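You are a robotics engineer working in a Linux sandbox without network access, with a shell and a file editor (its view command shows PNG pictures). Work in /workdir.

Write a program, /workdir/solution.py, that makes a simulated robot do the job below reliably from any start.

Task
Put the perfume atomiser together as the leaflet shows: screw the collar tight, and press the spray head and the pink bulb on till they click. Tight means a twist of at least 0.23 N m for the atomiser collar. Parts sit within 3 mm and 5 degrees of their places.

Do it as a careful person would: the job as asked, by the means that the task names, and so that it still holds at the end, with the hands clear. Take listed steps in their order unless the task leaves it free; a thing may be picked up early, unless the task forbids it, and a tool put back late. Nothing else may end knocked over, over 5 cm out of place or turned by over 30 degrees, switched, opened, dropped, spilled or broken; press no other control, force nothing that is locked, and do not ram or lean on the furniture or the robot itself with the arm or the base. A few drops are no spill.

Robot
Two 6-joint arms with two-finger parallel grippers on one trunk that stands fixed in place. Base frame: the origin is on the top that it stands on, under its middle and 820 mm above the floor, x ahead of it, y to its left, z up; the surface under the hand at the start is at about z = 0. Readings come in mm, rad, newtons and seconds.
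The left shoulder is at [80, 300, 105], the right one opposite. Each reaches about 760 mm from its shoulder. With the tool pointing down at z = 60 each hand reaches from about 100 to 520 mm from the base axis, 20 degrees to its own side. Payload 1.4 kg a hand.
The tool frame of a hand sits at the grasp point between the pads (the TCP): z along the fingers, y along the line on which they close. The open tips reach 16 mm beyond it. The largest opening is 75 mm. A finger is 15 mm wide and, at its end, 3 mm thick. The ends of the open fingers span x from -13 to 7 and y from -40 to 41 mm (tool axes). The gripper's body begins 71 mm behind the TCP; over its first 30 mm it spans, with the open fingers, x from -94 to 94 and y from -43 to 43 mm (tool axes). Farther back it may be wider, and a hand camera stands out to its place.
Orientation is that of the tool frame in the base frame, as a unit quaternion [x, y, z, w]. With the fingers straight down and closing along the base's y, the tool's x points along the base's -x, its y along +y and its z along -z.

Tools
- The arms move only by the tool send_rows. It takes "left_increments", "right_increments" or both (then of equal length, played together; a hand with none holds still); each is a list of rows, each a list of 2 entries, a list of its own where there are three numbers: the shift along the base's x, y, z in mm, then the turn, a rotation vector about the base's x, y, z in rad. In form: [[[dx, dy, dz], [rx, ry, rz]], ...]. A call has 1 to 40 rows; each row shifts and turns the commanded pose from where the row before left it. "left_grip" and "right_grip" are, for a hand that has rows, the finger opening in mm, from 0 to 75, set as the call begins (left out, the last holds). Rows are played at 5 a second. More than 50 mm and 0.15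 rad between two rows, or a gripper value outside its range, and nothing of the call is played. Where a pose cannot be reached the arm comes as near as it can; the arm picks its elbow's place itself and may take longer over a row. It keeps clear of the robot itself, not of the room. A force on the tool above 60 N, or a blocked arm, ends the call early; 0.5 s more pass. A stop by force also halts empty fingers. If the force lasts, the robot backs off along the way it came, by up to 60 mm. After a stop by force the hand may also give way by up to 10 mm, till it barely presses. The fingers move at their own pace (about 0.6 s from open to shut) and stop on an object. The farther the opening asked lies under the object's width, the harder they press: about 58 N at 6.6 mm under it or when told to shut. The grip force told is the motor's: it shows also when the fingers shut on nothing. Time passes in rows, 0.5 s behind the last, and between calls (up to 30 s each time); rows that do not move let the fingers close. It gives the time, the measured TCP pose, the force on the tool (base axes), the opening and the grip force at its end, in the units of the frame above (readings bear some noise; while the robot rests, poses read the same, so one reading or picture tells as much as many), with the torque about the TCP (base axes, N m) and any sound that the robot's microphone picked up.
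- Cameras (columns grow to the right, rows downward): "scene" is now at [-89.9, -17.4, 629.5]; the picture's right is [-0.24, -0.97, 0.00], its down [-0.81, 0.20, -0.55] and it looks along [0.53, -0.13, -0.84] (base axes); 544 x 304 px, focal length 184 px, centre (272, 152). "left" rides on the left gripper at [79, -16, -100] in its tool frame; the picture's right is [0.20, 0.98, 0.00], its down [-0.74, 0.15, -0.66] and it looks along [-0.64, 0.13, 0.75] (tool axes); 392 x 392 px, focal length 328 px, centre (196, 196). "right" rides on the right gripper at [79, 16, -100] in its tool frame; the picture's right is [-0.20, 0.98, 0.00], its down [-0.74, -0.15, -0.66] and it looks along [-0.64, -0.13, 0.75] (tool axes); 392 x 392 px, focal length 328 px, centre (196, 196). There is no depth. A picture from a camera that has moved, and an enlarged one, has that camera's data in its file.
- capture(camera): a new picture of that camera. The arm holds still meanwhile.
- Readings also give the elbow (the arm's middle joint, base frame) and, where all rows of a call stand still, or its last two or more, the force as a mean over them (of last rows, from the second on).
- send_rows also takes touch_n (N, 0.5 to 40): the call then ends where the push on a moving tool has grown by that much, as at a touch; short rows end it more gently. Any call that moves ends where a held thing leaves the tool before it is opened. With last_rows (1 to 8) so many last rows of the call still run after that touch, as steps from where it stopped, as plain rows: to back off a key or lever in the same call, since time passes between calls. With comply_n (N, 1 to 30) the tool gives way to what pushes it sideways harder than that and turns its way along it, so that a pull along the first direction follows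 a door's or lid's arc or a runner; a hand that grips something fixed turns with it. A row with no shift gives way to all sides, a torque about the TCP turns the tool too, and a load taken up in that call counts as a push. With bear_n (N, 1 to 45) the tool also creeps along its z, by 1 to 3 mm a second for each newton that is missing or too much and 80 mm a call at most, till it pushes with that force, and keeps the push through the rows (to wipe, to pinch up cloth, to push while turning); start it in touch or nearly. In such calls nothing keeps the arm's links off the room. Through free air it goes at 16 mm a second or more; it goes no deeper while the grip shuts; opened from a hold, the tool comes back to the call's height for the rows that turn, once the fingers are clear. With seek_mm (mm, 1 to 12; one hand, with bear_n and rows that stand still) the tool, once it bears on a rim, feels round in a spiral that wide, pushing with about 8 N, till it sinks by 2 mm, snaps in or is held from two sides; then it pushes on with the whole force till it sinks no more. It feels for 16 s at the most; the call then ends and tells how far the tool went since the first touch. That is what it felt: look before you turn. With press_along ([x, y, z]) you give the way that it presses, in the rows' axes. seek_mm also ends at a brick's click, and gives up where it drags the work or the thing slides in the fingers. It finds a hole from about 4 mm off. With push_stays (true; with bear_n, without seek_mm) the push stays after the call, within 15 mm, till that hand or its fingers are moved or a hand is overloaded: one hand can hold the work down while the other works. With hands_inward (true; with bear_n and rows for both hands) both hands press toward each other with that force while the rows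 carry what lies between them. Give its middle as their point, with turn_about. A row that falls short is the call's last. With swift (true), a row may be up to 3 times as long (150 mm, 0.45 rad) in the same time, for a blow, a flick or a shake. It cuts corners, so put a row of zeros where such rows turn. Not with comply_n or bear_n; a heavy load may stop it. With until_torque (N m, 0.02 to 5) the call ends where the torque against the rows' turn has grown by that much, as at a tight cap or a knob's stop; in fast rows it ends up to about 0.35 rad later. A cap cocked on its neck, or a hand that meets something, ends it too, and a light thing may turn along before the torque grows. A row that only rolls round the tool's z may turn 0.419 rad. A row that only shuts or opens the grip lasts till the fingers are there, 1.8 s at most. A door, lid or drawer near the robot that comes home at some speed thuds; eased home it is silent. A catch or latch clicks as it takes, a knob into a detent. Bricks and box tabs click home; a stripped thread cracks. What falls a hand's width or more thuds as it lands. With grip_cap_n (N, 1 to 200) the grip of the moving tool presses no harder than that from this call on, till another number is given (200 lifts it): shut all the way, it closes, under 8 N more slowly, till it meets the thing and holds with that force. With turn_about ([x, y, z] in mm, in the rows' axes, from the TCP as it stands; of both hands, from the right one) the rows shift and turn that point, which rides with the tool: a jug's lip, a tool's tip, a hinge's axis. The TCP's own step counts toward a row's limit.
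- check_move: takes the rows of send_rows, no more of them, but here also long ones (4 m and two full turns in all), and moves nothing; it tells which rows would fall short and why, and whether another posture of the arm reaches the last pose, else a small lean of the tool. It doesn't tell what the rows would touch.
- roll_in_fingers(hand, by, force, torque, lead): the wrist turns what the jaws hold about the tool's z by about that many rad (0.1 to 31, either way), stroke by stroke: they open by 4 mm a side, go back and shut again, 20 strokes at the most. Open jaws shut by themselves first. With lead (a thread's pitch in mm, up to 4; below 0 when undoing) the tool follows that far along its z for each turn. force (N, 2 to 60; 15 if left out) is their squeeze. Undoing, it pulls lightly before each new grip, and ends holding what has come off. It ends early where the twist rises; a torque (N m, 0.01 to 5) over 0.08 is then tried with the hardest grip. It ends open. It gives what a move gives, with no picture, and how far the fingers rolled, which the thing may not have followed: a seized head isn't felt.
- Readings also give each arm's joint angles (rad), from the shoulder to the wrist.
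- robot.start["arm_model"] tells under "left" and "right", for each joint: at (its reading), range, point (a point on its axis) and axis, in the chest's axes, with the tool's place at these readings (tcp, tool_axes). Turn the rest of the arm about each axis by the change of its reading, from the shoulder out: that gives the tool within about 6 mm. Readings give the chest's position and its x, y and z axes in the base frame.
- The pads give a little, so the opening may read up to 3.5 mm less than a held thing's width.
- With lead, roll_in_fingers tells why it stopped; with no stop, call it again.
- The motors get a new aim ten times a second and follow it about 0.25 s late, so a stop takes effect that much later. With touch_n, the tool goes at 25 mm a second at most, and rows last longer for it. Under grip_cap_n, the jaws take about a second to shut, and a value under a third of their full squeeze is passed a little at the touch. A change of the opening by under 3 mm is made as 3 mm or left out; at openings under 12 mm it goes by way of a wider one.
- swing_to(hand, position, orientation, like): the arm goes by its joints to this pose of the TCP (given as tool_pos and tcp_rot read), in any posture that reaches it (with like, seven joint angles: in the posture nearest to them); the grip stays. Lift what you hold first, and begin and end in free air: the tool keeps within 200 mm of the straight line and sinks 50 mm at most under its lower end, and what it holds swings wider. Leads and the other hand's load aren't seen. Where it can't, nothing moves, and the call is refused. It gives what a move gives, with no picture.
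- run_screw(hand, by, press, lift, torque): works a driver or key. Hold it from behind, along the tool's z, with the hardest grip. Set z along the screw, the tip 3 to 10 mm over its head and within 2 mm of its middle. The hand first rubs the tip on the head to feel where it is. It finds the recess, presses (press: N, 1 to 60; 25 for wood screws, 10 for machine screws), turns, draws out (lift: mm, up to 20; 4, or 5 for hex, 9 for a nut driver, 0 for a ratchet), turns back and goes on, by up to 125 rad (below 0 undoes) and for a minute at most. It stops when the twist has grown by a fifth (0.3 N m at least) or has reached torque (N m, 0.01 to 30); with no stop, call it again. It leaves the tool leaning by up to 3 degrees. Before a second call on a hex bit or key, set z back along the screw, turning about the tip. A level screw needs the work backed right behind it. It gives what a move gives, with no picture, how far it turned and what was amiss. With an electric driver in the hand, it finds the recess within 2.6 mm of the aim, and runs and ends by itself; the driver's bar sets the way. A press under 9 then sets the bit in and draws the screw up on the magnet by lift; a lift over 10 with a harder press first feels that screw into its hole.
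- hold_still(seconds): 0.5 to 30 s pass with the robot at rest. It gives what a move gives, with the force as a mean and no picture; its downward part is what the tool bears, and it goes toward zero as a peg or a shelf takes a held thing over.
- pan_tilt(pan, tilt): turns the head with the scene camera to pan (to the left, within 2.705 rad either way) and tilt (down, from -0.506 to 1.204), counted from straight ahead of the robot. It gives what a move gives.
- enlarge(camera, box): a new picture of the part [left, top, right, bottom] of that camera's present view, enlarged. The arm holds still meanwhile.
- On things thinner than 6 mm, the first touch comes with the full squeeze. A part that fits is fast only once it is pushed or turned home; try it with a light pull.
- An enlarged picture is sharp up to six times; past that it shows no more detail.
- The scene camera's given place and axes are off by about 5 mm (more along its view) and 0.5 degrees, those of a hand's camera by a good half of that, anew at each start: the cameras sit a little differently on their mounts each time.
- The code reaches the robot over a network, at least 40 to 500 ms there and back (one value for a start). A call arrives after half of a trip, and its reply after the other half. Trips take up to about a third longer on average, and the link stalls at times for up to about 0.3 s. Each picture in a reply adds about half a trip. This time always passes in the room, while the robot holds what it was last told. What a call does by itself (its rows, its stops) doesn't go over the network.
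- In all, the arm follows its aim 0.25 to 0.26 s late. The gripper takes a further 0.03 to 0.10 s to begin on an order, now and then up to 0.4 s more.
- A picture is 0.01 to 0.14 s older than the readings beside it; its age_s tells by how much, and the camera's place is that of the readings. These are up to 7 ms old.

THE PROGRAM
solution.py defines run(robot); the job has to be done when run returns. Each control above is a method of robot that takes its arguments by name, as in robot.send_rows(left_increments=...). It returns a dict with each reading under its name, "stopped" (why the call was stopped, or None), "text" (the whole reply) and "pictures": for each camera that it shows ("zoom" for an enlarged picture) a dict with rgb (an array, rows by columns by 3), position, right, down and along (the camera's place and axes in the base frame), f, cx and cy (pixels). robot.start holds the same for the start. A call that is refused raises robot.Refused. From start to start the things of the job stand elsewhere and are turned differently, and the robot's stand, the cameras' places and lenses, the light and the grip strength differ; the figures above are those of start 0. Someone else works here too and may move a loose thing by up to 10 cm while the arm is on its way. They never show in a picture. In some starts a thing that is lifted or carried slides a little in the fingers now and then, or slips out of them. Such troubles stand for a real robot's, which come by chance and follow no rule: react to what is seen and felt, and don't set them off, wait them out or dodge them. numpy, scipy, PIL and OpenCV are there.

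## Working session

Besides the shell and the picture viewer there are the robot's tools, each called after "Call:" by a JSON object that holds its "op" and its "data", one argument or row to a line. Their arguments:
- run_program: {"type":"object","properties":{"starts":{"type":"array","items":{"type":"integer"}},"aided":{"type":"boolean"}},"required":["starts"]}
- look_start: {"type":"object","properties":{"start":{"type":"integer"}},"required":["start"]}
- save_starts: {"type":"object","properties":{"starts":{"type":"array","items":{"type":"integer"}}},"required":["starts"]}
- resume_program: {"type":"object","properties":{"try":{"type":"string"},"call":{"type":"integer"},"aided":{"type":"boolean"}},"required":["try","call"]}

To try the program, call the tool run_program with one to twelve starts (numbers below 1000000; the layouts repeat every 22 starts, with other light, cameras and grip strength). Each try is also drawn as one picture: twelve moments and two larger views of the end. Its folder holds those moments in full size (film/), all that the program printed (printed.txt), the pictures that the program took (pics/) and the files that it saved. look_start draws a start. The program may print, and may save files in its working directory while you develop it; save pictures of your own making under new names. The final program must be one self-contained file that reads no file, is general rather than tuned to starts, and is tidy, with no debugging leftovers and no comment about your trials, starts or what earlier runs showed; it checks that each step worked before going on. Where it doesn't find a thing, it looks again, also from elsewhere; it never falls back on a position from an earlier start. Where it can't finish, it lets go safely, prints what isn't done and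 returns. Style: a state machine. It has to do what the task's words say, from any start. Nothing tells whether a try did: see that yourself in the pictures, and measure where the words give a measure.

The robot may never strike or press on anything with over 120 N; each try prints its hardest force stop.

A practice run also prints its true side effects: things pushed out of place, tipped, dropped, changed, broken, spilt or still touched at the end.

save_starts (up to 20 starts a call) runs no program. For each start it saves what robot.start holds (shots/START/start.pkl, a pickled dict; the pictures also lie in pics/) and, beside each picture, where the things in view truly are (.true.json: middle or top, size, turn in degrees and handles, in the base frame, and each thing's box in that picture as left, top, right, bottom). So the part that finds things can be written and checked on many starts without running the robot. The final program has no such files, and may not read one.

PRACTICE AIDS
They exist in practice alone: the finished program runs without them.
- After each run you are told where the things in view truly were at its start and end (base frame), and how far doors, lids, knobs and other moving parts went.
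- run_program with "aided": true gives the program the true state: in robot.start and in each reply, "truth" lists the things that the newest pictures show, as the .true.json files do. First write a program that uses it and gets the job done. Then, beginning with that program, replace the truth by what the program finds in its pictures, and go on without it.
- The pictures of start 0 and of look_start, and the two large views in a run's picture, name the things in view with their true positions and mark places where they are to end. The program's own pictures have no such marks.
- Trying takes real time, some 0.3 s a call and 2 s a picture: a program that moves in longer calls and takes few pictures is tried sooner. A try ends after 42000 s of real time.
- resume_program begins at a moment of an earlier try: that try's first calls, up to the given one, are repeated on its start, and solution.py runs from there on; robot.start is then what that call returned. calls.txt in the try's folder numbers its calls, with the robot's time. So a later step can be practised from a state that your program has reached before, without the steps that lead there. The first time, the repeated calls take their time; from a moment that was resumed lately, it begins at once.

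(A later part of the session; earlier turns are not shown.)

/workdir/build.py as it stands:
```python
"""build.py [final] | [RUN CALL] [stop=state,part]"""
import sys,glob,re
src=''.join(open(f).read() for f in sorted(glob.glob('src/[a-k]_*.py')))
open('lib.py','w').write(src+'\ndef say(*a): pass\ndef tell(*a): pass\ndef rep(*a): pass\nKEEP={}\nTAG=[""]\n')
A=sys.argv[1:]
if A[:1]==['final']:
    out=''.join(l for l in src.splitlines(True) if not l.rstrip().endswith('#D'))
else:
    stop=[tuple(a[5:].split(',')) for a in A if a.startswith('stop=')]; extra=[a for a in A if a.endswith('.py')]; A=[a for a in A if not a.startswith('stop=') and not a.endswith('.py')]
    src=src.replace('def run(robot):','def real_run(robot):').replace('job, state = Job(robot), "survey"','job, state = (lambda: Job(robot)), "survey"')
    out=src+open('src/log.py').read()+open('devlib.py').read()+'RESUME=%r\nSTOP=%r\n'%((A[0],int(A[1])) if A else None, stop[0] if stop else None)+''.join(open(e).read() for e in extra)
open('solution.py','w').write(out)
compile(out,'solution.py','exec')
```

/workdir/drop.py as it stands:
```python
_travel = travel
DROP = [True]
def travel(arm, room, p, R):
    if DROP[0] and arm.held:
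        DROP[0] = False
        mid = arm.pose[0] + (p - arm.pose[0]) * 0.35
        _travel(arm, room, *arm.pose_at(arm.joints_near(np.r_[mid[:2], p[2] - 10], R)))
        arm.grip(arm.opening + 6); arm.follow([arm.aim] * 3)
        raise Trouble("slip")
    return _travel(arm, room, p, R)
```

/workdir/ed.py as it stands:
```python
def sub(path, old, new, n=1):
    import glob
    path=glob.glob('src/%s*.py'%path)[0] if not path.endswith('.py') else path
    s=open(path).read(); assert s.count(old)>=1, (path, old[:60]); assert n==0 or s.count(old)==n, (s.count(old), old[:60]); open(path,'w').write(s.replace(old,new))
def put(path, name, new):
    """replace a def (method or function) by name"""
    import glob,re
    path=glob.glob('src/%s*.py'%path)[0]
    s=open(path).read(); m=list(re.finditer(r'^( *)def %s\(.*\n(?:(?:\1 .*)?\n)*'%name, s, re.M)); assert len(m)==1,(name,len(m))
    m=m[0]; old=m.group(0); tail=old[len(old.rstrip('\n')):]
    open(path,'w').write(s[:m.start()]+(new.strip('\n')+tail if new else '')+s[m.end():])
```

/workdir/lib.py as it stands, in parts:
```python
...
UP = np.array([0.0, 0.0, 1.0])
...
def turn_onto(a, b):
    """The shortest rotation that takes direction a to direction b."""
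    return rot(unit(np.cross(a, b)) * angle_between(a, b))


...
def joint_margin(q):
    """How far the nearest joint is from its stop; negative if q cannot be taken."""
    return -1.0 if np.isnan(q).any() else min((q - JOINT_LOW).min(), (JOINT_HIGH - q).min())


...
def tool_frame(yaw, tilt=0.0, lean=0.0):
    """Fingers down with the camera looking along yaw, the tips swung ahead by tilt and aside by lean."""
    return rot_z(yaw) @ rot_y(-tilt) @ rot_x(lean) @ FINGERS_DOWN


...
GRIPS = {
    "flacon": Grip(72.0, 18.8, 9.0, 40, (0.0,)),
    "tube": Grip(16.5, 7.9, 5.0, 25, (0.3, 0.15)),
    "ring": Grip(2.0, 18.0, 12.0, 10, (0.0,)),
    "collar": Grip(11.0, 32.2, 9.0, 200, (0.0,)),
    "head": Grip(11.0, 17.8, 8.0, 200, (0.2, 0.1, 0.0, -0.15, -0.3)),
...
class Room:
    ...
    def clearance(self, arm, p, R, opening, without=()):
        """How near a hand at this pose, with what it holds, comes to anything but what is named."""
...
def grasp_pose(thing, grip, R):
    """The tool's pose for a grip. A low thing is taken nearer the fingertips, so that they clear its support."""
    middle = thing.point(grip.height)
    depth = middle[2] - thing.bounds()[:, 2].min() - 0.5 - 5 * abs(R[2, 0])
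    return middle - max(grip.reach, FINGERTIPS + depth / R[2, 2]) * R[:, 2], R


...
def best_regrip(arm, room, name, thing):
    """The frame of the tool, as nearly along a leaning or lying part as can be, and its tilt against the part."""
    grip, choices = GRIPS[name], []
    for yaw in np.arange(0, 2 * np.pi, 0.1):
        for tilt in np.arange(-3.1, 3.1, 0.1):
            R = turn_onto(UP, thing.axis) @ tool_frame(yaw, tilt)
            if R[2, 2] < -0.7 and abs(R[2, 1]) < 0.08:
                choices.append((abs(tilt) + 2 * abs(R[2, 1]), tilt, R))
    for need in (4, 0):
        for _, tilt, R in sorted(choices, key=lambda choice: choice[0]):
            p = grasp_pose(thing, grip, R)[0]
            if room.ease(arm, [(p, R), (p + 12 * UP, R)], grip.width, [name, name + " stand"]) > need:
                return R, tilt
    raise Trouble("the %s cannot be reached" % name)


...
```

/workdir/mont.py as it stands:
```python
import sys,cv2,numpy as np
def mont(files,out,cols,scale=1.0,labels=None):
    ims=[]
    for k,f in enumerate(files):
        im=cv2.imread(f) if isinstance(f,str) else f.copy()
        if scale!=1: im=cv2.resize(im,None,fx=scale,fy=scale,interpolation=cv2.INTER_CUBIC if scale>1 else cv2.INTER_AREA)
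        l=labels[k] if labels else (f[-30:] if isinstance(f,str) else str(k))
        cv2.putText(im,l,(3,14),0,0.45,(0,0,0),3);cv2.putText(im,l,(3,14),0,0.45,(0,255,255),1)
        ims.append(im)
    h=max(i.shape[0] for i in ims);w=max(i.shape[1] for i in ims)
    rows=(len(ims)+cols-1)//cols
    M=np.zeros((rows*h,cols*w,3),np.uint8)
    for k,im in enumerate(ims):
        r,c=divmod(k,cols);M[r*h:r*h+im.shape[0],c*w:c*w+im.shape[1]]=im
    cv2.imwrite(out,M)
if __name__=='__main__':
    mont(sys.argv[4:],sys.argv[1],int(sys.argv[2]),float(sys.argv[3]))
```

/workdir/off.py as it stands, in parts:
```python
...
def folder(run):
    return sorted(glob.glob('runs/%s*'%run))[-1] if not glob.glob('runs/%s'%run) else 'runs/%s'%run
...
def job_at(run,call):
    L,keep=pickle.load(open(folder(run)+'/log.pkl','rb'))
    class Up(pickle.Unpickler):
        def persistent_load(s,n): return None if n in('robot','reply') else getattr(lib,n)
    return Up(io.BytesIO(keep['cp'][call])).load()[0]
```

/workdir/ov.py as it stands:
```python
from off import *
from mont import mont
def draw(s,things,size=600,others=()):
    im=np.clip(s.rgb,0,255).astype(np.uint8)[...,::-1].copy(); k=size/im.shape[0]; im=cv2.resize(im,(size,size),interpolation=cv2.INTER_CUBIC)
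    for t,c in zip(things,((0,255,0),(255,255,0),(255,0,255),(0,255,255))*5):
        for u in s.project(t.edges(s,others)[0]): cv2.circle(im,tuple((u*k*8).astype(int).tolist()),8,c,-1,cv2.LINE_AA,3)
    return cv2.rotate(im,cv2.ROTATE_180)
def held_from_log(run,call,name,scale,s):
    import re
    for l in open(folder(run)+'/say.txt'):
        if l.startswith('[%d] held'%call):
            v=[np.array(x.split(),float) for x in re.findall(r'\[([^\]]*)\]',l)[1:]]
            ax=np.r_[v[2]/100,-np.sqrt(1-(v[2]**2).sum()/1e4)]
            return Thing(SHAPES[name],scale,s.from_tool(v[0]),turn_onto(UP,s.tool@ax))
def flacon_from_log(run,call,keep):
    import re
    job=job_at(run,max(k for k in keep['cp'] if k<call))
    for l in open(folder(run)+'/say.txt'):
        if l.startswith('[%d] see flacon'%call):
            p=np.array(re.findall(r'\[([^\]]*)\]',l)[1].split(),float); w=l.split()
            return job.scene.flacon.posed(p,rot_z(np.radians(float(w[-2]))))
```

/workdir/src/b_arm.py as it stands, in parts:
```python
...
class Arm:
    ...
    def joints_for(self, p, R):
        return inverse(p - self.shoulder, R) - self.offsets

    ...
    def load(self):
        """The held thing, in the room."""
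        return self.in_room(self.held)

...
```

```bash
cd /workdir && W=170 ./sy | grep -v "^ \|^<\|^$" | head -30
```

```text
[0] STATE enter ['tube'] call 111 t 323 real 94 cpu 0
[2] see flacon [ 278.48 -101.78 -3.29] [-0.03 0.19 0.46] yaw 18.6 0.71
[4] held tube [16.05 -0.07 9.71] [ 0.38 -0.91 -0.42] axis [-94.45 1. ] [-1.25 0.7 ] 0.78
[15] dipped tcp [ 278.71 -104.93 148.87] off [0.19 0.34 0.42] F [ 1.1 -0.5 1.2] T [0.03 0.04 0.06] open 6.80
[15] depth 4.74
[15] ENTRY tube 0 [0. 0. 0.] depth 4.74
[15] tube [277, -101] y0 t3 z[75, 161];
[15] STATE seat ['tube'] call 126 t 351 real 133 cpu 1
[16] down tcp [ 282.67 -101.84 109.17] off [ 5.04 3.73 12.59] F [-0.4 -0.3 5.9] T [-0.09 0.13 0.02] open 6.80
[18] STATE check ['tube'] call 129 t 358 real 143 cpu 1
[21] see flacon [282.49 -96.74 -3.85] [ 4.01 5.04 -0.1 ] yaw 20.6 0.74
[21] seat tube 19.59 0.84 yaw -0.0
[21] tube [283, -98] y1 t2 z[36, 122]; flacon [281, -100] y65 t0 z[-1, 77];
[21] STATE take ['tube'] call 132 t 363 real 148 cpu 1
[21] grasp tube ease 12 z [ 0.21 0.2 -0.96] x [-0.71 -0.64 -0.29]
[24] see tube [283.99 -95.07 95.26] [ 1.22 1.68 -0.16] yaw 110.6 0.90
[28] gripped tcp [283.15 -95.44 115.51] off [ 0.16 0.68 -1.18] F [0.4 0.1 2.7] T [-0.01 0.07 0.01] open 7.10
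[31] slid? 0.26 0.73 [ 0.2 0.17 -14.78] [ 0.04 0.03 -0. ]
[31] held tube [10.84 -0.4 34.15] [ 5.82 -0.03 14.51] axis [-35.49 -1.17] [-6.45 -1.09] 0.73
[31] STATE enter ['tube'] call 142 t 376 real 161 cpu 2
[33] see flacon [282.58 -96.63 -3.5 ] [0.09 0.11 0.25] yaw 20.1 0.80
[35] held tube [11.05 -0.34 34.61] [0.21 0.06 0.46] axis [-31.66 -0.64] [3.83 0.53] 0.73
[42] dipped tcp [283.46 -95.61 165.83] off [0.2 0.19 0.12] F [-0.3 -0.9 -0.1] T [-0.02 0.04 0.07] open 7.10
[42] depth 5.51
[42] ENTRY tube 0 [0. 0. 0.] depth 5.51
[42] tube [282, -99] y-18 t3 z[73, 159];
[42] STATE seat ['tube'] call 153 t 393 real 180 cpu 2
[43] down tcp [282.89 -95.66 115.21] off [0.56 0.99 0.87] F [4. 2.5 1.4] T [-0.04 0.09 0.04] open 7.10
[45] STATE check ['tube'] call 156 t 400 real 189 cpu 2
[48] see flacon [282.41 -96.65 -3.81] [-0.17 -0.02 -0.06] yaw 20.5 0.72
```

```bash
cd /workdir && python3 build.py 037_start123 300 stop=take,bulb drop.py
```

```text
(no output)
```

Call:
{"op": "resume_program", "data": {
  "try": "037_start123",
  "call": 300,
  "aided": true
}}

```text
start 123: the program ran to its end; ended at 785 s after 68 calls; force stops 0; side effects: none; picture: runs/041_start123/film.png
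truly, at the start (base frame, mm): cut glass flacon middle [362.0, -81.0, 38.0], turned 64.0 degrees; dip tube middle [319.0, -18.0, 45.0], turned -88.0 degrees; atomiser collar middle [323.0, -184.0, 8.0], turned -88.0 degrees; spray head middle [259.0, -186.0, 24.0], turned -88.0 degrees; atomiser bulb middle [295.0, -253.0, 37.0], turned -88.0 degrees; roller heater switch middle [453.0, 270.0, 19.0], turned to -0.0 degrees (shut 0.0, open 50.0); hair dryer switch middle [352.0, 393.0, 38.0], turned to -0.0 degrees (shut 0.0, open 50.0); roller heater lid middle [523.0, 345.0, 92.0], turned to -0.0 degrees (shut 0.0, open 95.0); hair dryer middle [334.0, 360.0, 26.0], turned -90.0 degrees; rechargeable cell middle [379.0, -401.0, -1.0], turned -70.0 degrees; curling wand cord middle [538.0, -317.0, 39.0]; roller heater middle [524.0, 345.0, 25.0], turned -90.0 degrees; hot roller middle [359.0, 450.0, 20.0], turned 90.0 degrees; toothbrush charger middle [548.0, -270.0, 7.0], turned -90.0 degrees; wax heat dial middle [426.0, 120.0, 30.0], turned to 0.0 degrees (shut 0.0, open 140.0); battery charger middle [516.0, -410.0, 4.0], turned -90.0 degrees
truly, at the end (base frame, mm): cut glass flacon middle [232.0, -67.0, 38.0], turned -15.0 degrees; atomiser collar middle [232.0, -67.0, 77.0], turned -149.0 degrees; spray head middle [230.0, -73.0, 107.0], turned -15.0 degrees; atomiser bulb middle [295.0, -254.0, 37.0], turned -89.0 degrees; atomiser parts board middle [296.0, -104.0, 26.0], turned -89.0 degrees; wax heat dial middle [426.0, 120.0, 30.0], turned to 0.0 degrees (shut 0.0, open 140.0); nail lamp middle [523.0, -90.0, 43.0], turned -90.0 degrees; hair dryer middle [334.0, 360.0, 26.0], turned -90.0 degrees; hair dryer switch middle [352.0, 393.0, 38.0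], turned to -0.0 degrees (shut 0.0, open 50.0); roller heater lid middle [523.0, 345.0, 92.0], turned to -0.0 degrees (shut 0.0, open 95.0); roller heater switch middle [453.0, 270.0, 19.0], turned to -0.0 degrees (shut 0.0, open 50.0); wax warmer middle [514.0, 120.0, 28.0], turned -90.0 degrees; wax warmer plug middle [656.0, 180.0, 250.0], turned -90.0 degrees; rechargeable cell middle [379.0, -401.0, -1.0], turned -70.0 degrees; hot roller middle [359.0, 450.0, 20.0], turned 90.0 degrees; roller heater middle [524.0, 345.0, 25.0], turned -90.0 degrees
truly, parts that move: roller heater switch turns from 0 (shut) to 50 (open) degrees: -0 at the start, -0 to -0 on the way, -0 at the end; hair dryer switch turns from 0 (shut) to 50 (open) degrees: -0 at the start, -0 to -0 on the way, -0 at the end; roller heater lid turns from 0 (shut) to 95 (open) degrees: -0 at the start, -0 to -0 on the way, -0 at the end; wax heat dial turns from 0 (shut) to 140 (open) degrees: 0 at the start, 0 to 0 on the way, 0 at the end; lavender oil bottle pump slides from 0 (shut) to 14 (open) mm: -0 at the start, -0 to -0 on the way, -0 at the end; oil diffuser lid turns from 0 (shut) to 100 (open) degrees: -0 at the start, -0 to -0 on the way, -0 at the end; roller drawer slides from 0 (shut) to 240 (open) mm: 28.6 at the start, 28.6 to 28.6 on the way, 28.6 at the end; curling wand switch turns from 0 (shut) to 50 (open) degrees: -0 at the start, -0 to -0 on the way, -0 at the end
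```

```bash
cd /workdir && W=140 ./sy | grep -v "^ \|^<\|^$\|see flacon\|LABEL\|press\|candidate" | head -40; python3 build.py 037_start123 329 drop.py
```

```text
[0] STATE enter ['head'] call 300 t 633 real 491 cpu 1
[2] EVENT thud None
[3] TROUBLE enter ['head'] Trouble('slip') Traceback (most recent call last):
[6] STATE search ['head'] call 306 t 642 real 500 cpu 1
[18] board again [-0.11 0.41 0. ] -0 0.67
[22] inspect head [ 264.11 -183.29 6.88] [-4.02 -1.04 -0.24] [-0. -0. 1.] 0.17
[22] head [261, -160] y-63 t0 z[-1, 30];
[26] inspect head [ 269.06 -153.52 -2.66] [ 0.47 -0.31 0.31] [ 0. -0. 1.] 0.88
[26] head [261, -160] y-63 t0 z[-1, 30];
[26] STATE make_room ['head'] call 326 t 721 real 627 cpu 65
[26] carry [ 274.76 -107.68 -3.53] to [232.76 -65.68 -2.97] turn 0.82 ease 12.00
[29] flacon [273, -111] y-63 t0 z[-1, 77];
[34] gripped tcp [ 276.11 -108.09 84.64] off [ 0.31 -0.63 -0.61] F [ 0. -0.9 3.9] T [0.03 0.05 0.05] open 31.30
[41] flacon [232, -68] y-15 t0 z[-1, 77];
[41] flacon [232, -68] y-15 t0 z[-1, 77];
[41] STATE take ['head'] call 341 t 748 real 664 cpu 67
[41] grasp head ease 12 z [ 0.16 0.11 -0.98] x [-0.8 -0.56 -0.2 ]
[44] see head [ 269.4 -153.28 -2.78] [ 0.33 0.24 -0.11] yaw -62.9 0.95
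[48] gripped tcp [ 267.23 -154.22 15.26] off [-0.89 -0.02 -0.91] F [1.6 0.2 5.6] T [0.09 0.1 0.08] open 17.10
[50] held head [ 0.96 -0.3 18.05] [-0.31 0.2 -0.09] axis [-18.54 -0.25] [ 1.13 -0.21] 0.89
[50] STATE enter ['head'] call 350 t 761 real 679 cpu 68
[52] held head [ 0.68 -0.65 18.28] [-0.59 -0.15 0.14] axis [-18.46 -0.16] [ 1.21 -0.12] 0.81
[60] dipped tcp [233.06 -66.32 114.92] off [-0.1 -0.16 0.68] F [-0.2 -1.8 0.8] T [-0.01 0. 0.03] open 17.10
[60] depth 4.73
[60] ENTRY head 0 [0. 0. 0.] depth 4.73
[60] head [230, -73] y-15 t2 z[97, 129]; tube [232, -67] y-172 t0 z[19, 103];
[60] STATE seat ['head'] call 360 t 775 real 712 cpu 68
[62] EVENT snap None
[65] STATE check ['head'] call 365 t 782 real 724 cpu 68
[68] seat head -1.09 0.80 yaw 6.7
[68] head [230, -73] y-15 t1 z[91, 123]; flacon [232, -67] y-15 t0 z[-1, 77];
[68] STATE make_room ['bulb'] call 368 t 785 real 728 cpu 69
[68] STATE take ['bulb'] call 368 t 785 real 728 cpu 69
```

Call:
{"op": "resume_program", "data": {
  "try": "037_start123",
  "call": 329,
  "aided": true
}}

```text
start 123: the program ran to its end; ended at 752 s after 28 calls; force stops 0; side effects: none; picture: runs/042_start123/film.png
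truly, at the start (base frame, mm): cut glass flacon middle [362.0, -81.0, 38.0], turned 64.0 degrees; dip tube middle [319.0, -18.0, 45.0], turned -88.0 degrees; atomiser collar middle [323.0, -184.0, 8.0], turned -88.0 degrees; spray head middle [259.0, -186.0, 24.0], turned -88.0 degrees; atomiser bulb middle [295.0, -253.0, 37.0], turned -88.0 degrees; roller heater switch middle [453.0, 270.0, 19.0], turned to -0.0 degrees (shut 0.0, open 50.0); hair dryer switch middle [352.0, 393.0, 38.0], turned to -0.0 degrees (shut 0.0, open 50.0); roller heater lid middle [523.0, 345.0, 92.0], turned to -0.0 degrees (shut 0.0, open 95.0); hair dryer middle [334.0, 360.0, 26.0], turned -90.0 degrees; rechargeable cell middle [379.0, -401.0, -1.0], turned -70.0 degrees; curling wand cord middle [538.0, -317.0, 39.0]; roller heater middle [524.0, 345.0, 25.0], turned -90.0 degrees; hot roller middle [359.0, 450.0, 20.0], turned 90.0 degrees; toothbrush charger middle [548.0, -270.0, 7.0], turned -90.0 degrees; wax heat dial middle [426.0, 120.0, 30.0], turned to 0.0 degrees (shut 0.0, open 140.0); battery charger middle [516.0, -410.0, 4.0], turned -90.0 degrees
truly, at the end (base frame, mm): cut glass flacon middle [274.0, -111.0, 38.0], turned -63.0 degrees; atomiser collar middle [274.0, -111.0, 77.0], turned 163.0 degrees; spray head middle [268.0, -113.0, 107.0], turned -67.0 degrees; atomiser bulb middle [284.0, -206.0, 16.0], turned -35.0 degrees; curling wand switch middle [273.0, -400.0, 35.0], turned to -0.0 degrees (shut 0.0, open 50.0); curling wand middle [278.0, -500.0, 9.0], turned -90.0 degrees; rechargeable cell middle [379.0, -401.0, -1.0], turned -70.0 degrees; lavender oil bottle middle [393.0, -585.0, 57.0], turned -90.0 degrees; sprung minus contact middle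 [503.0, -410.0, 14.0], slid to -0.0 (shut 0.0, open 4.0); battery charger middle [516.0, -410.0, 4.0], turned -90.0 degrees; curling wand cord middle [538.0, -317.0, 39.0]; oil diffuser lid middle [528.0, -570.0, 99.0], turned to -0.0 degrees (shut 0.0, open 100.0); rose face cloth middle [76.0, -638.0, -7.0], its own corners [[187.0, -773.0, -7.0], [213.0, -536.0, -7.0], [-27.0, -508.0, -7.0], [-53.0, -745.0, -7.0]], 100% lying open; hair dryer middle [334.0, 360.0, 26.0], turned -90.0 degrees; hair dryer switch middle [352.0, 393.0, 38.0], turned to -0.0 degrees (shut 0.0, open 50.0); wax heat dial middle [426.0, 120.0, 30.0], turned to 0.0 degrees (shut 0.0, open 140.0)
truly, parts that move: roller heater switch turns from 0 (shut) to 50 (open) degrees: -0 at the start, -0 to -0 on the way, -0 at the end; hair dryer switch turns from 0 (shut) to 50 (open) degrees: -0 at the start, -0 to -0 on the way, -0 at the end; roller heater lid turns from 0 (shut) to 95 (open) degrees: -0 at the start, -0 to -0 on the way, -0 at the end; wax heat dial turns from 0 (shut) to 140 (open) degrees: 0 at the start, 0 to 0 on the way, 0 at the end; roller drawer slides from 0 (shut) to 240 (open) mm: 28.6 at the start, 28.6 to 28.6 on the way, 28.6 at the end; sprung minus contact slides from 0 (shut) to 4 (open) mm: -0 at the start, -0 to -0 on the way, -0 at the end; curling wand switch turns from 0 (shut) to 50 (open) degrees: -0 at the start, -0 to -0 on the way, -0 at the end; oil diffuser lid turns from 0 (shut) to 100 (open) degrees: -0 at the start, -0 to -0 on the way, -0 at the end
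Not finished: the bulb cannot be set upright. Still to be fitted: bulb.
```

```bash
cd /workdir && W=140 ./sy | grep -v "^ \|^<\|^$\|see flacon\|LABEL\|press" | head -40
```

```text
[0] STATE enter ['bulb'] call 329 t 669 real 53 cpu 1
[3] TROUBLE enter ['bulb'] Trouble('slip') Traceback (most recent call last):
[6] STATE search ['bulb'] call 335 t 679 real 63 cpu 1
[16] board again [-0.12 0.39 0. ] 0 0.60
[20] inspect bulb [ 293.87 -246.99 7.29] [-3.75 2.7 0.17] [0. 0. 1.] 0.11
[20] bulb [284, -206] y-35 t81 z[-11, 43];
[20] candidate [286.89 -96.1 24.46] [0. 0. 1.] 0.17
[20] candidate [ 278.4 -383.09 16.39] [0. 0. 1.] 0.17
[20] candidate [ 273.75 -185.38 24.46] [0. 0. 1.] 0.16
[20] candidate [ 286.46 -203.12 13.72] [0.36 0.87 0.32] 0.34
[20] candidate [ 284.38 -201.17 13.72] [0.87 0.36 0.32] 0.27
[20] candidate [ 292.17 -192.83 13.72] [-0.36 -0.87 0.32] 0.26
[24] inspect bulb [ 271.67 -224.73 5.58] [-4.86 2.37 0.77] [0.51 0.81 0.29] 0.75
[24] bulb [284, -206] y-35 t81 z[-11, 43];
[24] STATE make_room ['bulb'] call 353 t 745 real 133 cpu 22
[24] STATE take ['bulb'] call 353 t 745 real 133 cpu 22
[24] grasp bulb ease -34.56 z [-0.38 -0.74 -0.56] x [-0.47 -0.36 0.8 ]
[24] STATE stand_up ['bulb'] call 353 t 745 real 133 cpu 22
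[24] TROUBLE stand_up ['bulb'] Trouble('the bulb cannot be reached') Traceback (most recent call last):
[25] STATE take ['bulb'] call 354 t 747 real 135 cpu 23
[25] grasp bulb ease -34.56 z [-0.38 -0.74 -0.56] x [-0.47 -0.36 0.8 ]
[25] STATE stand_up ['bulb'] call 354 t 747 real 135 cpu 23
[25] TROUBLE stand_up ['bulb'] Trouble('the bulb cannot be reached') Traceback (most recent call last):
[26] STATE take ['bulb'] call 355 t 748 real 136 cpu 23
[26] grasp bulb ease -34.56 z [-0.38 -0.74 -0.56] x [-0.47 -0.36 0.8 ]
[26] STATE stand_up ['bulb'] call 355 t 748 real 136 cpu 23
[26] GIVE UP Traceback (most recent call last):
```

```bash
cd /workdir && cat > t.py <<'E'
from ov import *
for run in ('042','037_start123','037_start124','037_start129'):
    L,keep=pickle.load(open(folder(run)+'/log.pkl','rb')); last=None; out=[]
    for i,e in enumerate(L):
        if e[2].get('heard'): out.append('[%d]%s'%(i,e[2]['heard']))
        T={t['name']:t for t in e[2].get('truth',None) or []}
        if 'spray head' in T and 'cut glass flacon' in T and T['spray head']['centre'][2]>90:
            v=(T['spray head']['yaw'],T['cut glass flacon']['yaw'])
            if v!=last: out.append('%d:%d/%d'%(i,*v)); last=v
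    print(run,*out)
job=job_at('042',353); arm,room,t=job.right,job.room,job.scene.things['bulb']; grip=GRIPS['bulb']
for yaw in np.arange(0,2*np.pi,0.1):
    for tilt in np.arange(-3.1,3.1,0.2):
        R=turn_onto(UP,t.axis)@tool_frame(yaw,tilt)
        if R[2,2]<-0.7 and abs(R[2,1])<0.05:
            p=grasp_pose(t,grip,R)[0]
            print('%.1f %.1f'%(yaw,tilt),'%.2f'%joint_margin(arm.joints_for(p,R)),[(n,int(room.clearance(arm,p,R,60,[k for k in room.posts if k!=n]))) for n in ('head stand','flacon','x')])
E
python3 t.py
```

```text
042 0:-67/-63
037_start123 301:-64/-63 [313]snap [348]snap
037_start124 362:-34/-34 363:-33/-34 367:-34/-34 [381]snap [457]snap
037_start129 313:-63/-62 [332]snap [359]snap
1.0 0.5 -0.03 [('head stand', -22), ('flacon', -25), ('x', -22)]
1.0 0.7 0.14 [('head stand', 0), ('flacon', -21), ('x', 13)]
1.0 0.9 0.32 [('head stand', -1), ('flacon', -17), ('x', 20)]
1.0 1.1 0.49 [('head stand', -2), ('flacon', -12), ('x', 26)]
1.0 1.3 0.66 [('head stand', -2), ('flacon', -12), ('x', 28)]
1.0 1.5 0.76 [('head stand', -2), ('flacon', -2), ('x', 28)]
1.0 1.7 0.61 [('head stand', -2), ('flacon', 7), ('x', 21)]
1.0 1.9 0.46 [('head stand', -2), ('flacon', 8), ('x', 8)]
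4.2 -1.9 -0.04 [('head stand', -1), ('flacon', 1), ('x', 1)]
4.2 -1.7 -0.12 [('head stand', 0), ('flacon', 5), ('x', 5)]
4.2 -1.5 -0.22 [('head stand', -1), ('flacon', 20), ('x', 20)]
4.2 -1.3 -0.31 [('head stand', -1), ('flacon', 27), ('x', 27)]
4.2 -1.1 -0.41 [('head stand', -1), ('flacon', 24), ('x', 27)]
4.2 -0.9 -0.51 [('head stand', 0), ('flacon', 14), ('x', 27)]
4.2 -0.7 -0.61 [('head stand', 0), ('flacon', 5), ('x', 11)]
4.2 -0.5 -0.70 [('head stand', 1), ('flacon', -4), ('x', 9)]
```

```bash
cd /workdir && python3 - <<'E'
from ed import *
sub('k_1','for need in (4, 0):','for need in (4, 0, -3):')
E
python3 build.py 042_start123 353
```

```text
(no output)
```

Call:
{"op": "resume_program", "data": {
  "try": "042_start123",
  "call": 353,
  "aided": true
}}

```text
start 123: the program ran to its end; ended at 815 s after 32 calls; force stops 0; side effects: none; picture: runs/043_start123/film.png
truly, at the start (base frame, mm): cut glass flacon middle [362.0, -81.0, 38.0], turned 64.0 degrees; dip tube middle [319.0, -18.0, 45.0], turned -88.0 degrees; atomiser collar middle [323.0, -184.0, 8.0], turned -88.0 degrees; spray head middle [259.0, -186.0, 24.0], turned -88.0 degrees; atomiser bulb middle [295.0, -253.0, 37.0], turned -88.0 degrees; roller heater switch middle [453.0, 270.0, 19.0], turned to -0.0 degrees (shut 0.0, open 50.0); hair dryer switch middle [352.0, 393.0, 38.0], turned to -0.0 degrees (shut 0.0, open 50.0); roller heater lid middle [523.0, 345.0, 92.0], turned to -0.0 degrees (shut 0.0, open 95.0); hair dryer middle [334.0, 360.0, 26.0], turned -90.0 degrees; rechargeable cell middle [379.0, -401.0, -1.0], turned -70.0 degrees; curling wand cord middle [538.0, -317.0, 39.0]; roller heater middle [524.0, 345.0, 25.0], turned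 -90.0 degrees; hot roller middle [359.0, 450.0, 20.0], turned 90.0 degrees; toothbrush charger middle [548.0, -270.0, 7.0], turned -90.0 degrees; wax heat dial middle [426.0, 120.0, 30.0], turned to 0.0 degrees (shut 0.0, open 140.0); battery charger middle [516.0, -410.0, 4.0], turned -90.0 degrees
truly, at the end (base frame, mm): cut glass flacon middle [218.0, -129.0, 38.0], turned -70.0 degrees; atomiser collar middle [218.0, -129.0, 77.0], turned 156.0 degrees; spray head middle [211.0, -131.0, 107.0], turned -68.0 degrees; atomiser bulb middle [289.0, -210.0, 16.0], turned -34.0 degrees; curling wand switch middle [273.0, -400.0, 35.0], turned to -0.0 degrees (shut 0.0, open 50.0); curling wand middle [278.0, -500.0, 9.0], turned -90.0 degrees; rechargeable cell middle [379.0, -401.0, -1.0], turned -70.0 degrees; lavender oil bottle pump middle [387.0, -585.0, 147.0], slid to -0.0 (shut 0.0, open 14.0); lavender oil bottle middle [393.0, -585.0, 57.0], turned -90.0 degrees; diffuser button middle [456.0, -570.0, 11.0], slid to -0.0 (shut 0.0, open 3.0); battery charger middle [516.0, -410.0, 4.0], turned -90.0 degrees; curling wand cord middle [538.0, -317.0, 39.0]; oil diffuser lid middle [528.0, -570.0, 99.0], turned to -0.0 degrees (shut 0.0, open 100.0); atomiser parts board middle [302.0, -108.0, 26.0], turned -87.0 degrees; rose face cloth middle [76.0, -638.0, -7.0], its own corners [[187.0, -773.0, -7.0], [213.0, -536.0, -7.0], [-27.0, -508.0, -7.0], [-53.0, -745.0, -7.0]], 100% lying open; hair dryer middle [334.0, 360.0, 26.0], turned -90.0 degrees
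truly, parts that move: roller heater switch turns from 0 (shut) to 50 (open) degrees: -0 at the start, -0 to -0 on the way, -0 at the end; hair dryer switch turns from 0 (shut) to 50 (open) degrees: -0 at the start, -0 to -0 on the way, -0 at the end; roller heater lid turns from 0 (shut) to 95 (open) degrees: -0 at the start, -0 to -0 on the way, -0 at the end; wax heat dial turns from 0 (shut) to 140 (open) degrees: 0 at the start, 0 to 0 on the way, 0 at the end; sprung minus contact slides from 0 (shut) to 4 (open) mm: -0 at the start, -0 to -0 on the way, -0 at the end; roller drawer slides from 0 (shut) to 240 (open) mm: 28.6 at the start, 28.6 to 28.6 on the way, 28.6 at the end; lavender oil bottle pump slides from 0 (shut) to 14 (open) mm: -0 at the start, -0 to -0 on the way, -0 at the end; oil diffuser lid turns from 0 (shut) to 100 (open) degrees: -0 at the start, -0 to -0 on the way, -0 at the end
Not finished: the bulb cannot be set upright. Still to be fitted: bulb.
```

```bash
cd /workdir && W=140 ./sy | grep -v "^ \|^<\|^$\|see flacon\|LABEL\|press\|candid\|STATE" | head -50
```

```text
[0] regrip bulb tilt 0.60 z [-0.33 -0.53 -0.78] x [-0.42 -0.66 0.62]
[3] see bulb [ 271.29 -224.47 5.46] [-0.38 0.25 -0.12] yaw 59.0 0.81
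[11] gripped tcp [ 288.31 -194.1 17.45] off [-1.12 1.28 -1.45] F [0.3 0.8 2.9] T [ 0.15 0.01 -0.09] open 47.10
[11] TROUBLE stand_up ['bulb'] Trouble('the fingers did not close on the part') Traceback (most recent call last):
[13] grasp bulb ease -34.50 z [-0.39 -0.74 -0.56] x [-0.47 -0.36 0.81]
[13] regrip bulb tilt 0.60 z [-0.33 -0.53 -0.78] x [-0.42 -0.66 0.62]
[16] see bulb [ 277.26 -225.44 5.79] [ 5.97 -0.97 0.21] yaw 59.0 0.68
[28] gripped tcp [ 291.26 -194.78 17.16] off [-4.14 1.57 -2.07] F [-0.6 0.1 6.4] T [ 0.28 0.13 -0.16] open 46.80
[28] TROUBLE stand_up ['bulb'] Trouble('the fingers did not close on the part') Traceback (most recent call last):
[30] grasp bulb ease -36.12 z [-0.38 -0.74 -0.55] x [-0.48 -0.35 0.8 ]
[30] GIVE UP Traceback (most recent call last):
```

```bash
cd /workdir && ls && wc -l src/*.py && cat build.py
```

```text
build.py
cal.pkl
dev.py
dev1.py
dev2.py
dev3.py
dev4.py
dev5.py
dev6.py
dev7.py
dev8.py
devlib.py
drop.py
e1.py
ed.py
hd.py
kin.py
lab.py
lib.py
lib0.py
lib1.py
mont.py
off.py
old
ov.py
pics
prof.py
runs
shots
show.py
sm
solution.py
src
st6.py
st7.py
st8.py
start0
stiff.py
study.py
study2.py
study3.py
study4.py
study5.py
sy
t.py
tab.py
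tr.py
two.py
v
   147 src/a_kin.py
   234 src/b_arm.py
    92 src/c_shot.py
   164 src/d_board.py
   243 src/e_shape.py
    55 src/f_kit.py
   110 src/g_room.py
    37 src/h_survey.py
    97 src/i_search.py
   295 src/j_scene.py
   162 src/k_1plan.py
   454 src/k_2job.py
    35 src/log.py
  2125 total
"""build.py [final] | [RUN CALL] [stop=state,part]"""
import sys,glob,re
src=''.join(open(f).read() for f in sorted(glob.glob('src/[a-k]_*.py')))
open('lib.py','w').write(src+'\ndef say(*a): pass\ndef tell(*a): pass\ndef rep(*a): pass\nKEEP={}\nTAG=[""]\n')
A=sys.argv[1:]
if A[:1]==['final']:
    out=''.join(l for l in src.splitlines(True) if not l.rstrip().endswith('#D'))
else:
    stop=[tuple(a[5:].split(',')) for a in A if a.startswith('stop=')]; extra=[a for a in A if a.endswith('.py')]; A=[a for a in A if not a.startswith('stop=') and not a.endswith('.py')]
    src=src.replace('def run(robot):','def real_run(robot):').replace('job, state = Job(robot), "survey"','job, state = (lambda: Job(robot)), "survey"')
    out=src+open('src/log.py').read()+open('devlib.py').read()+'RESUME=%r\nSTOP=%r\n'%((A[0],int(A[1])) if A else None, stop[0] if stop else None)+''.join(open(e).read() for e in extra)
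open('solution.py','w').write(out)
compile(out,'solution.py','exec')
```

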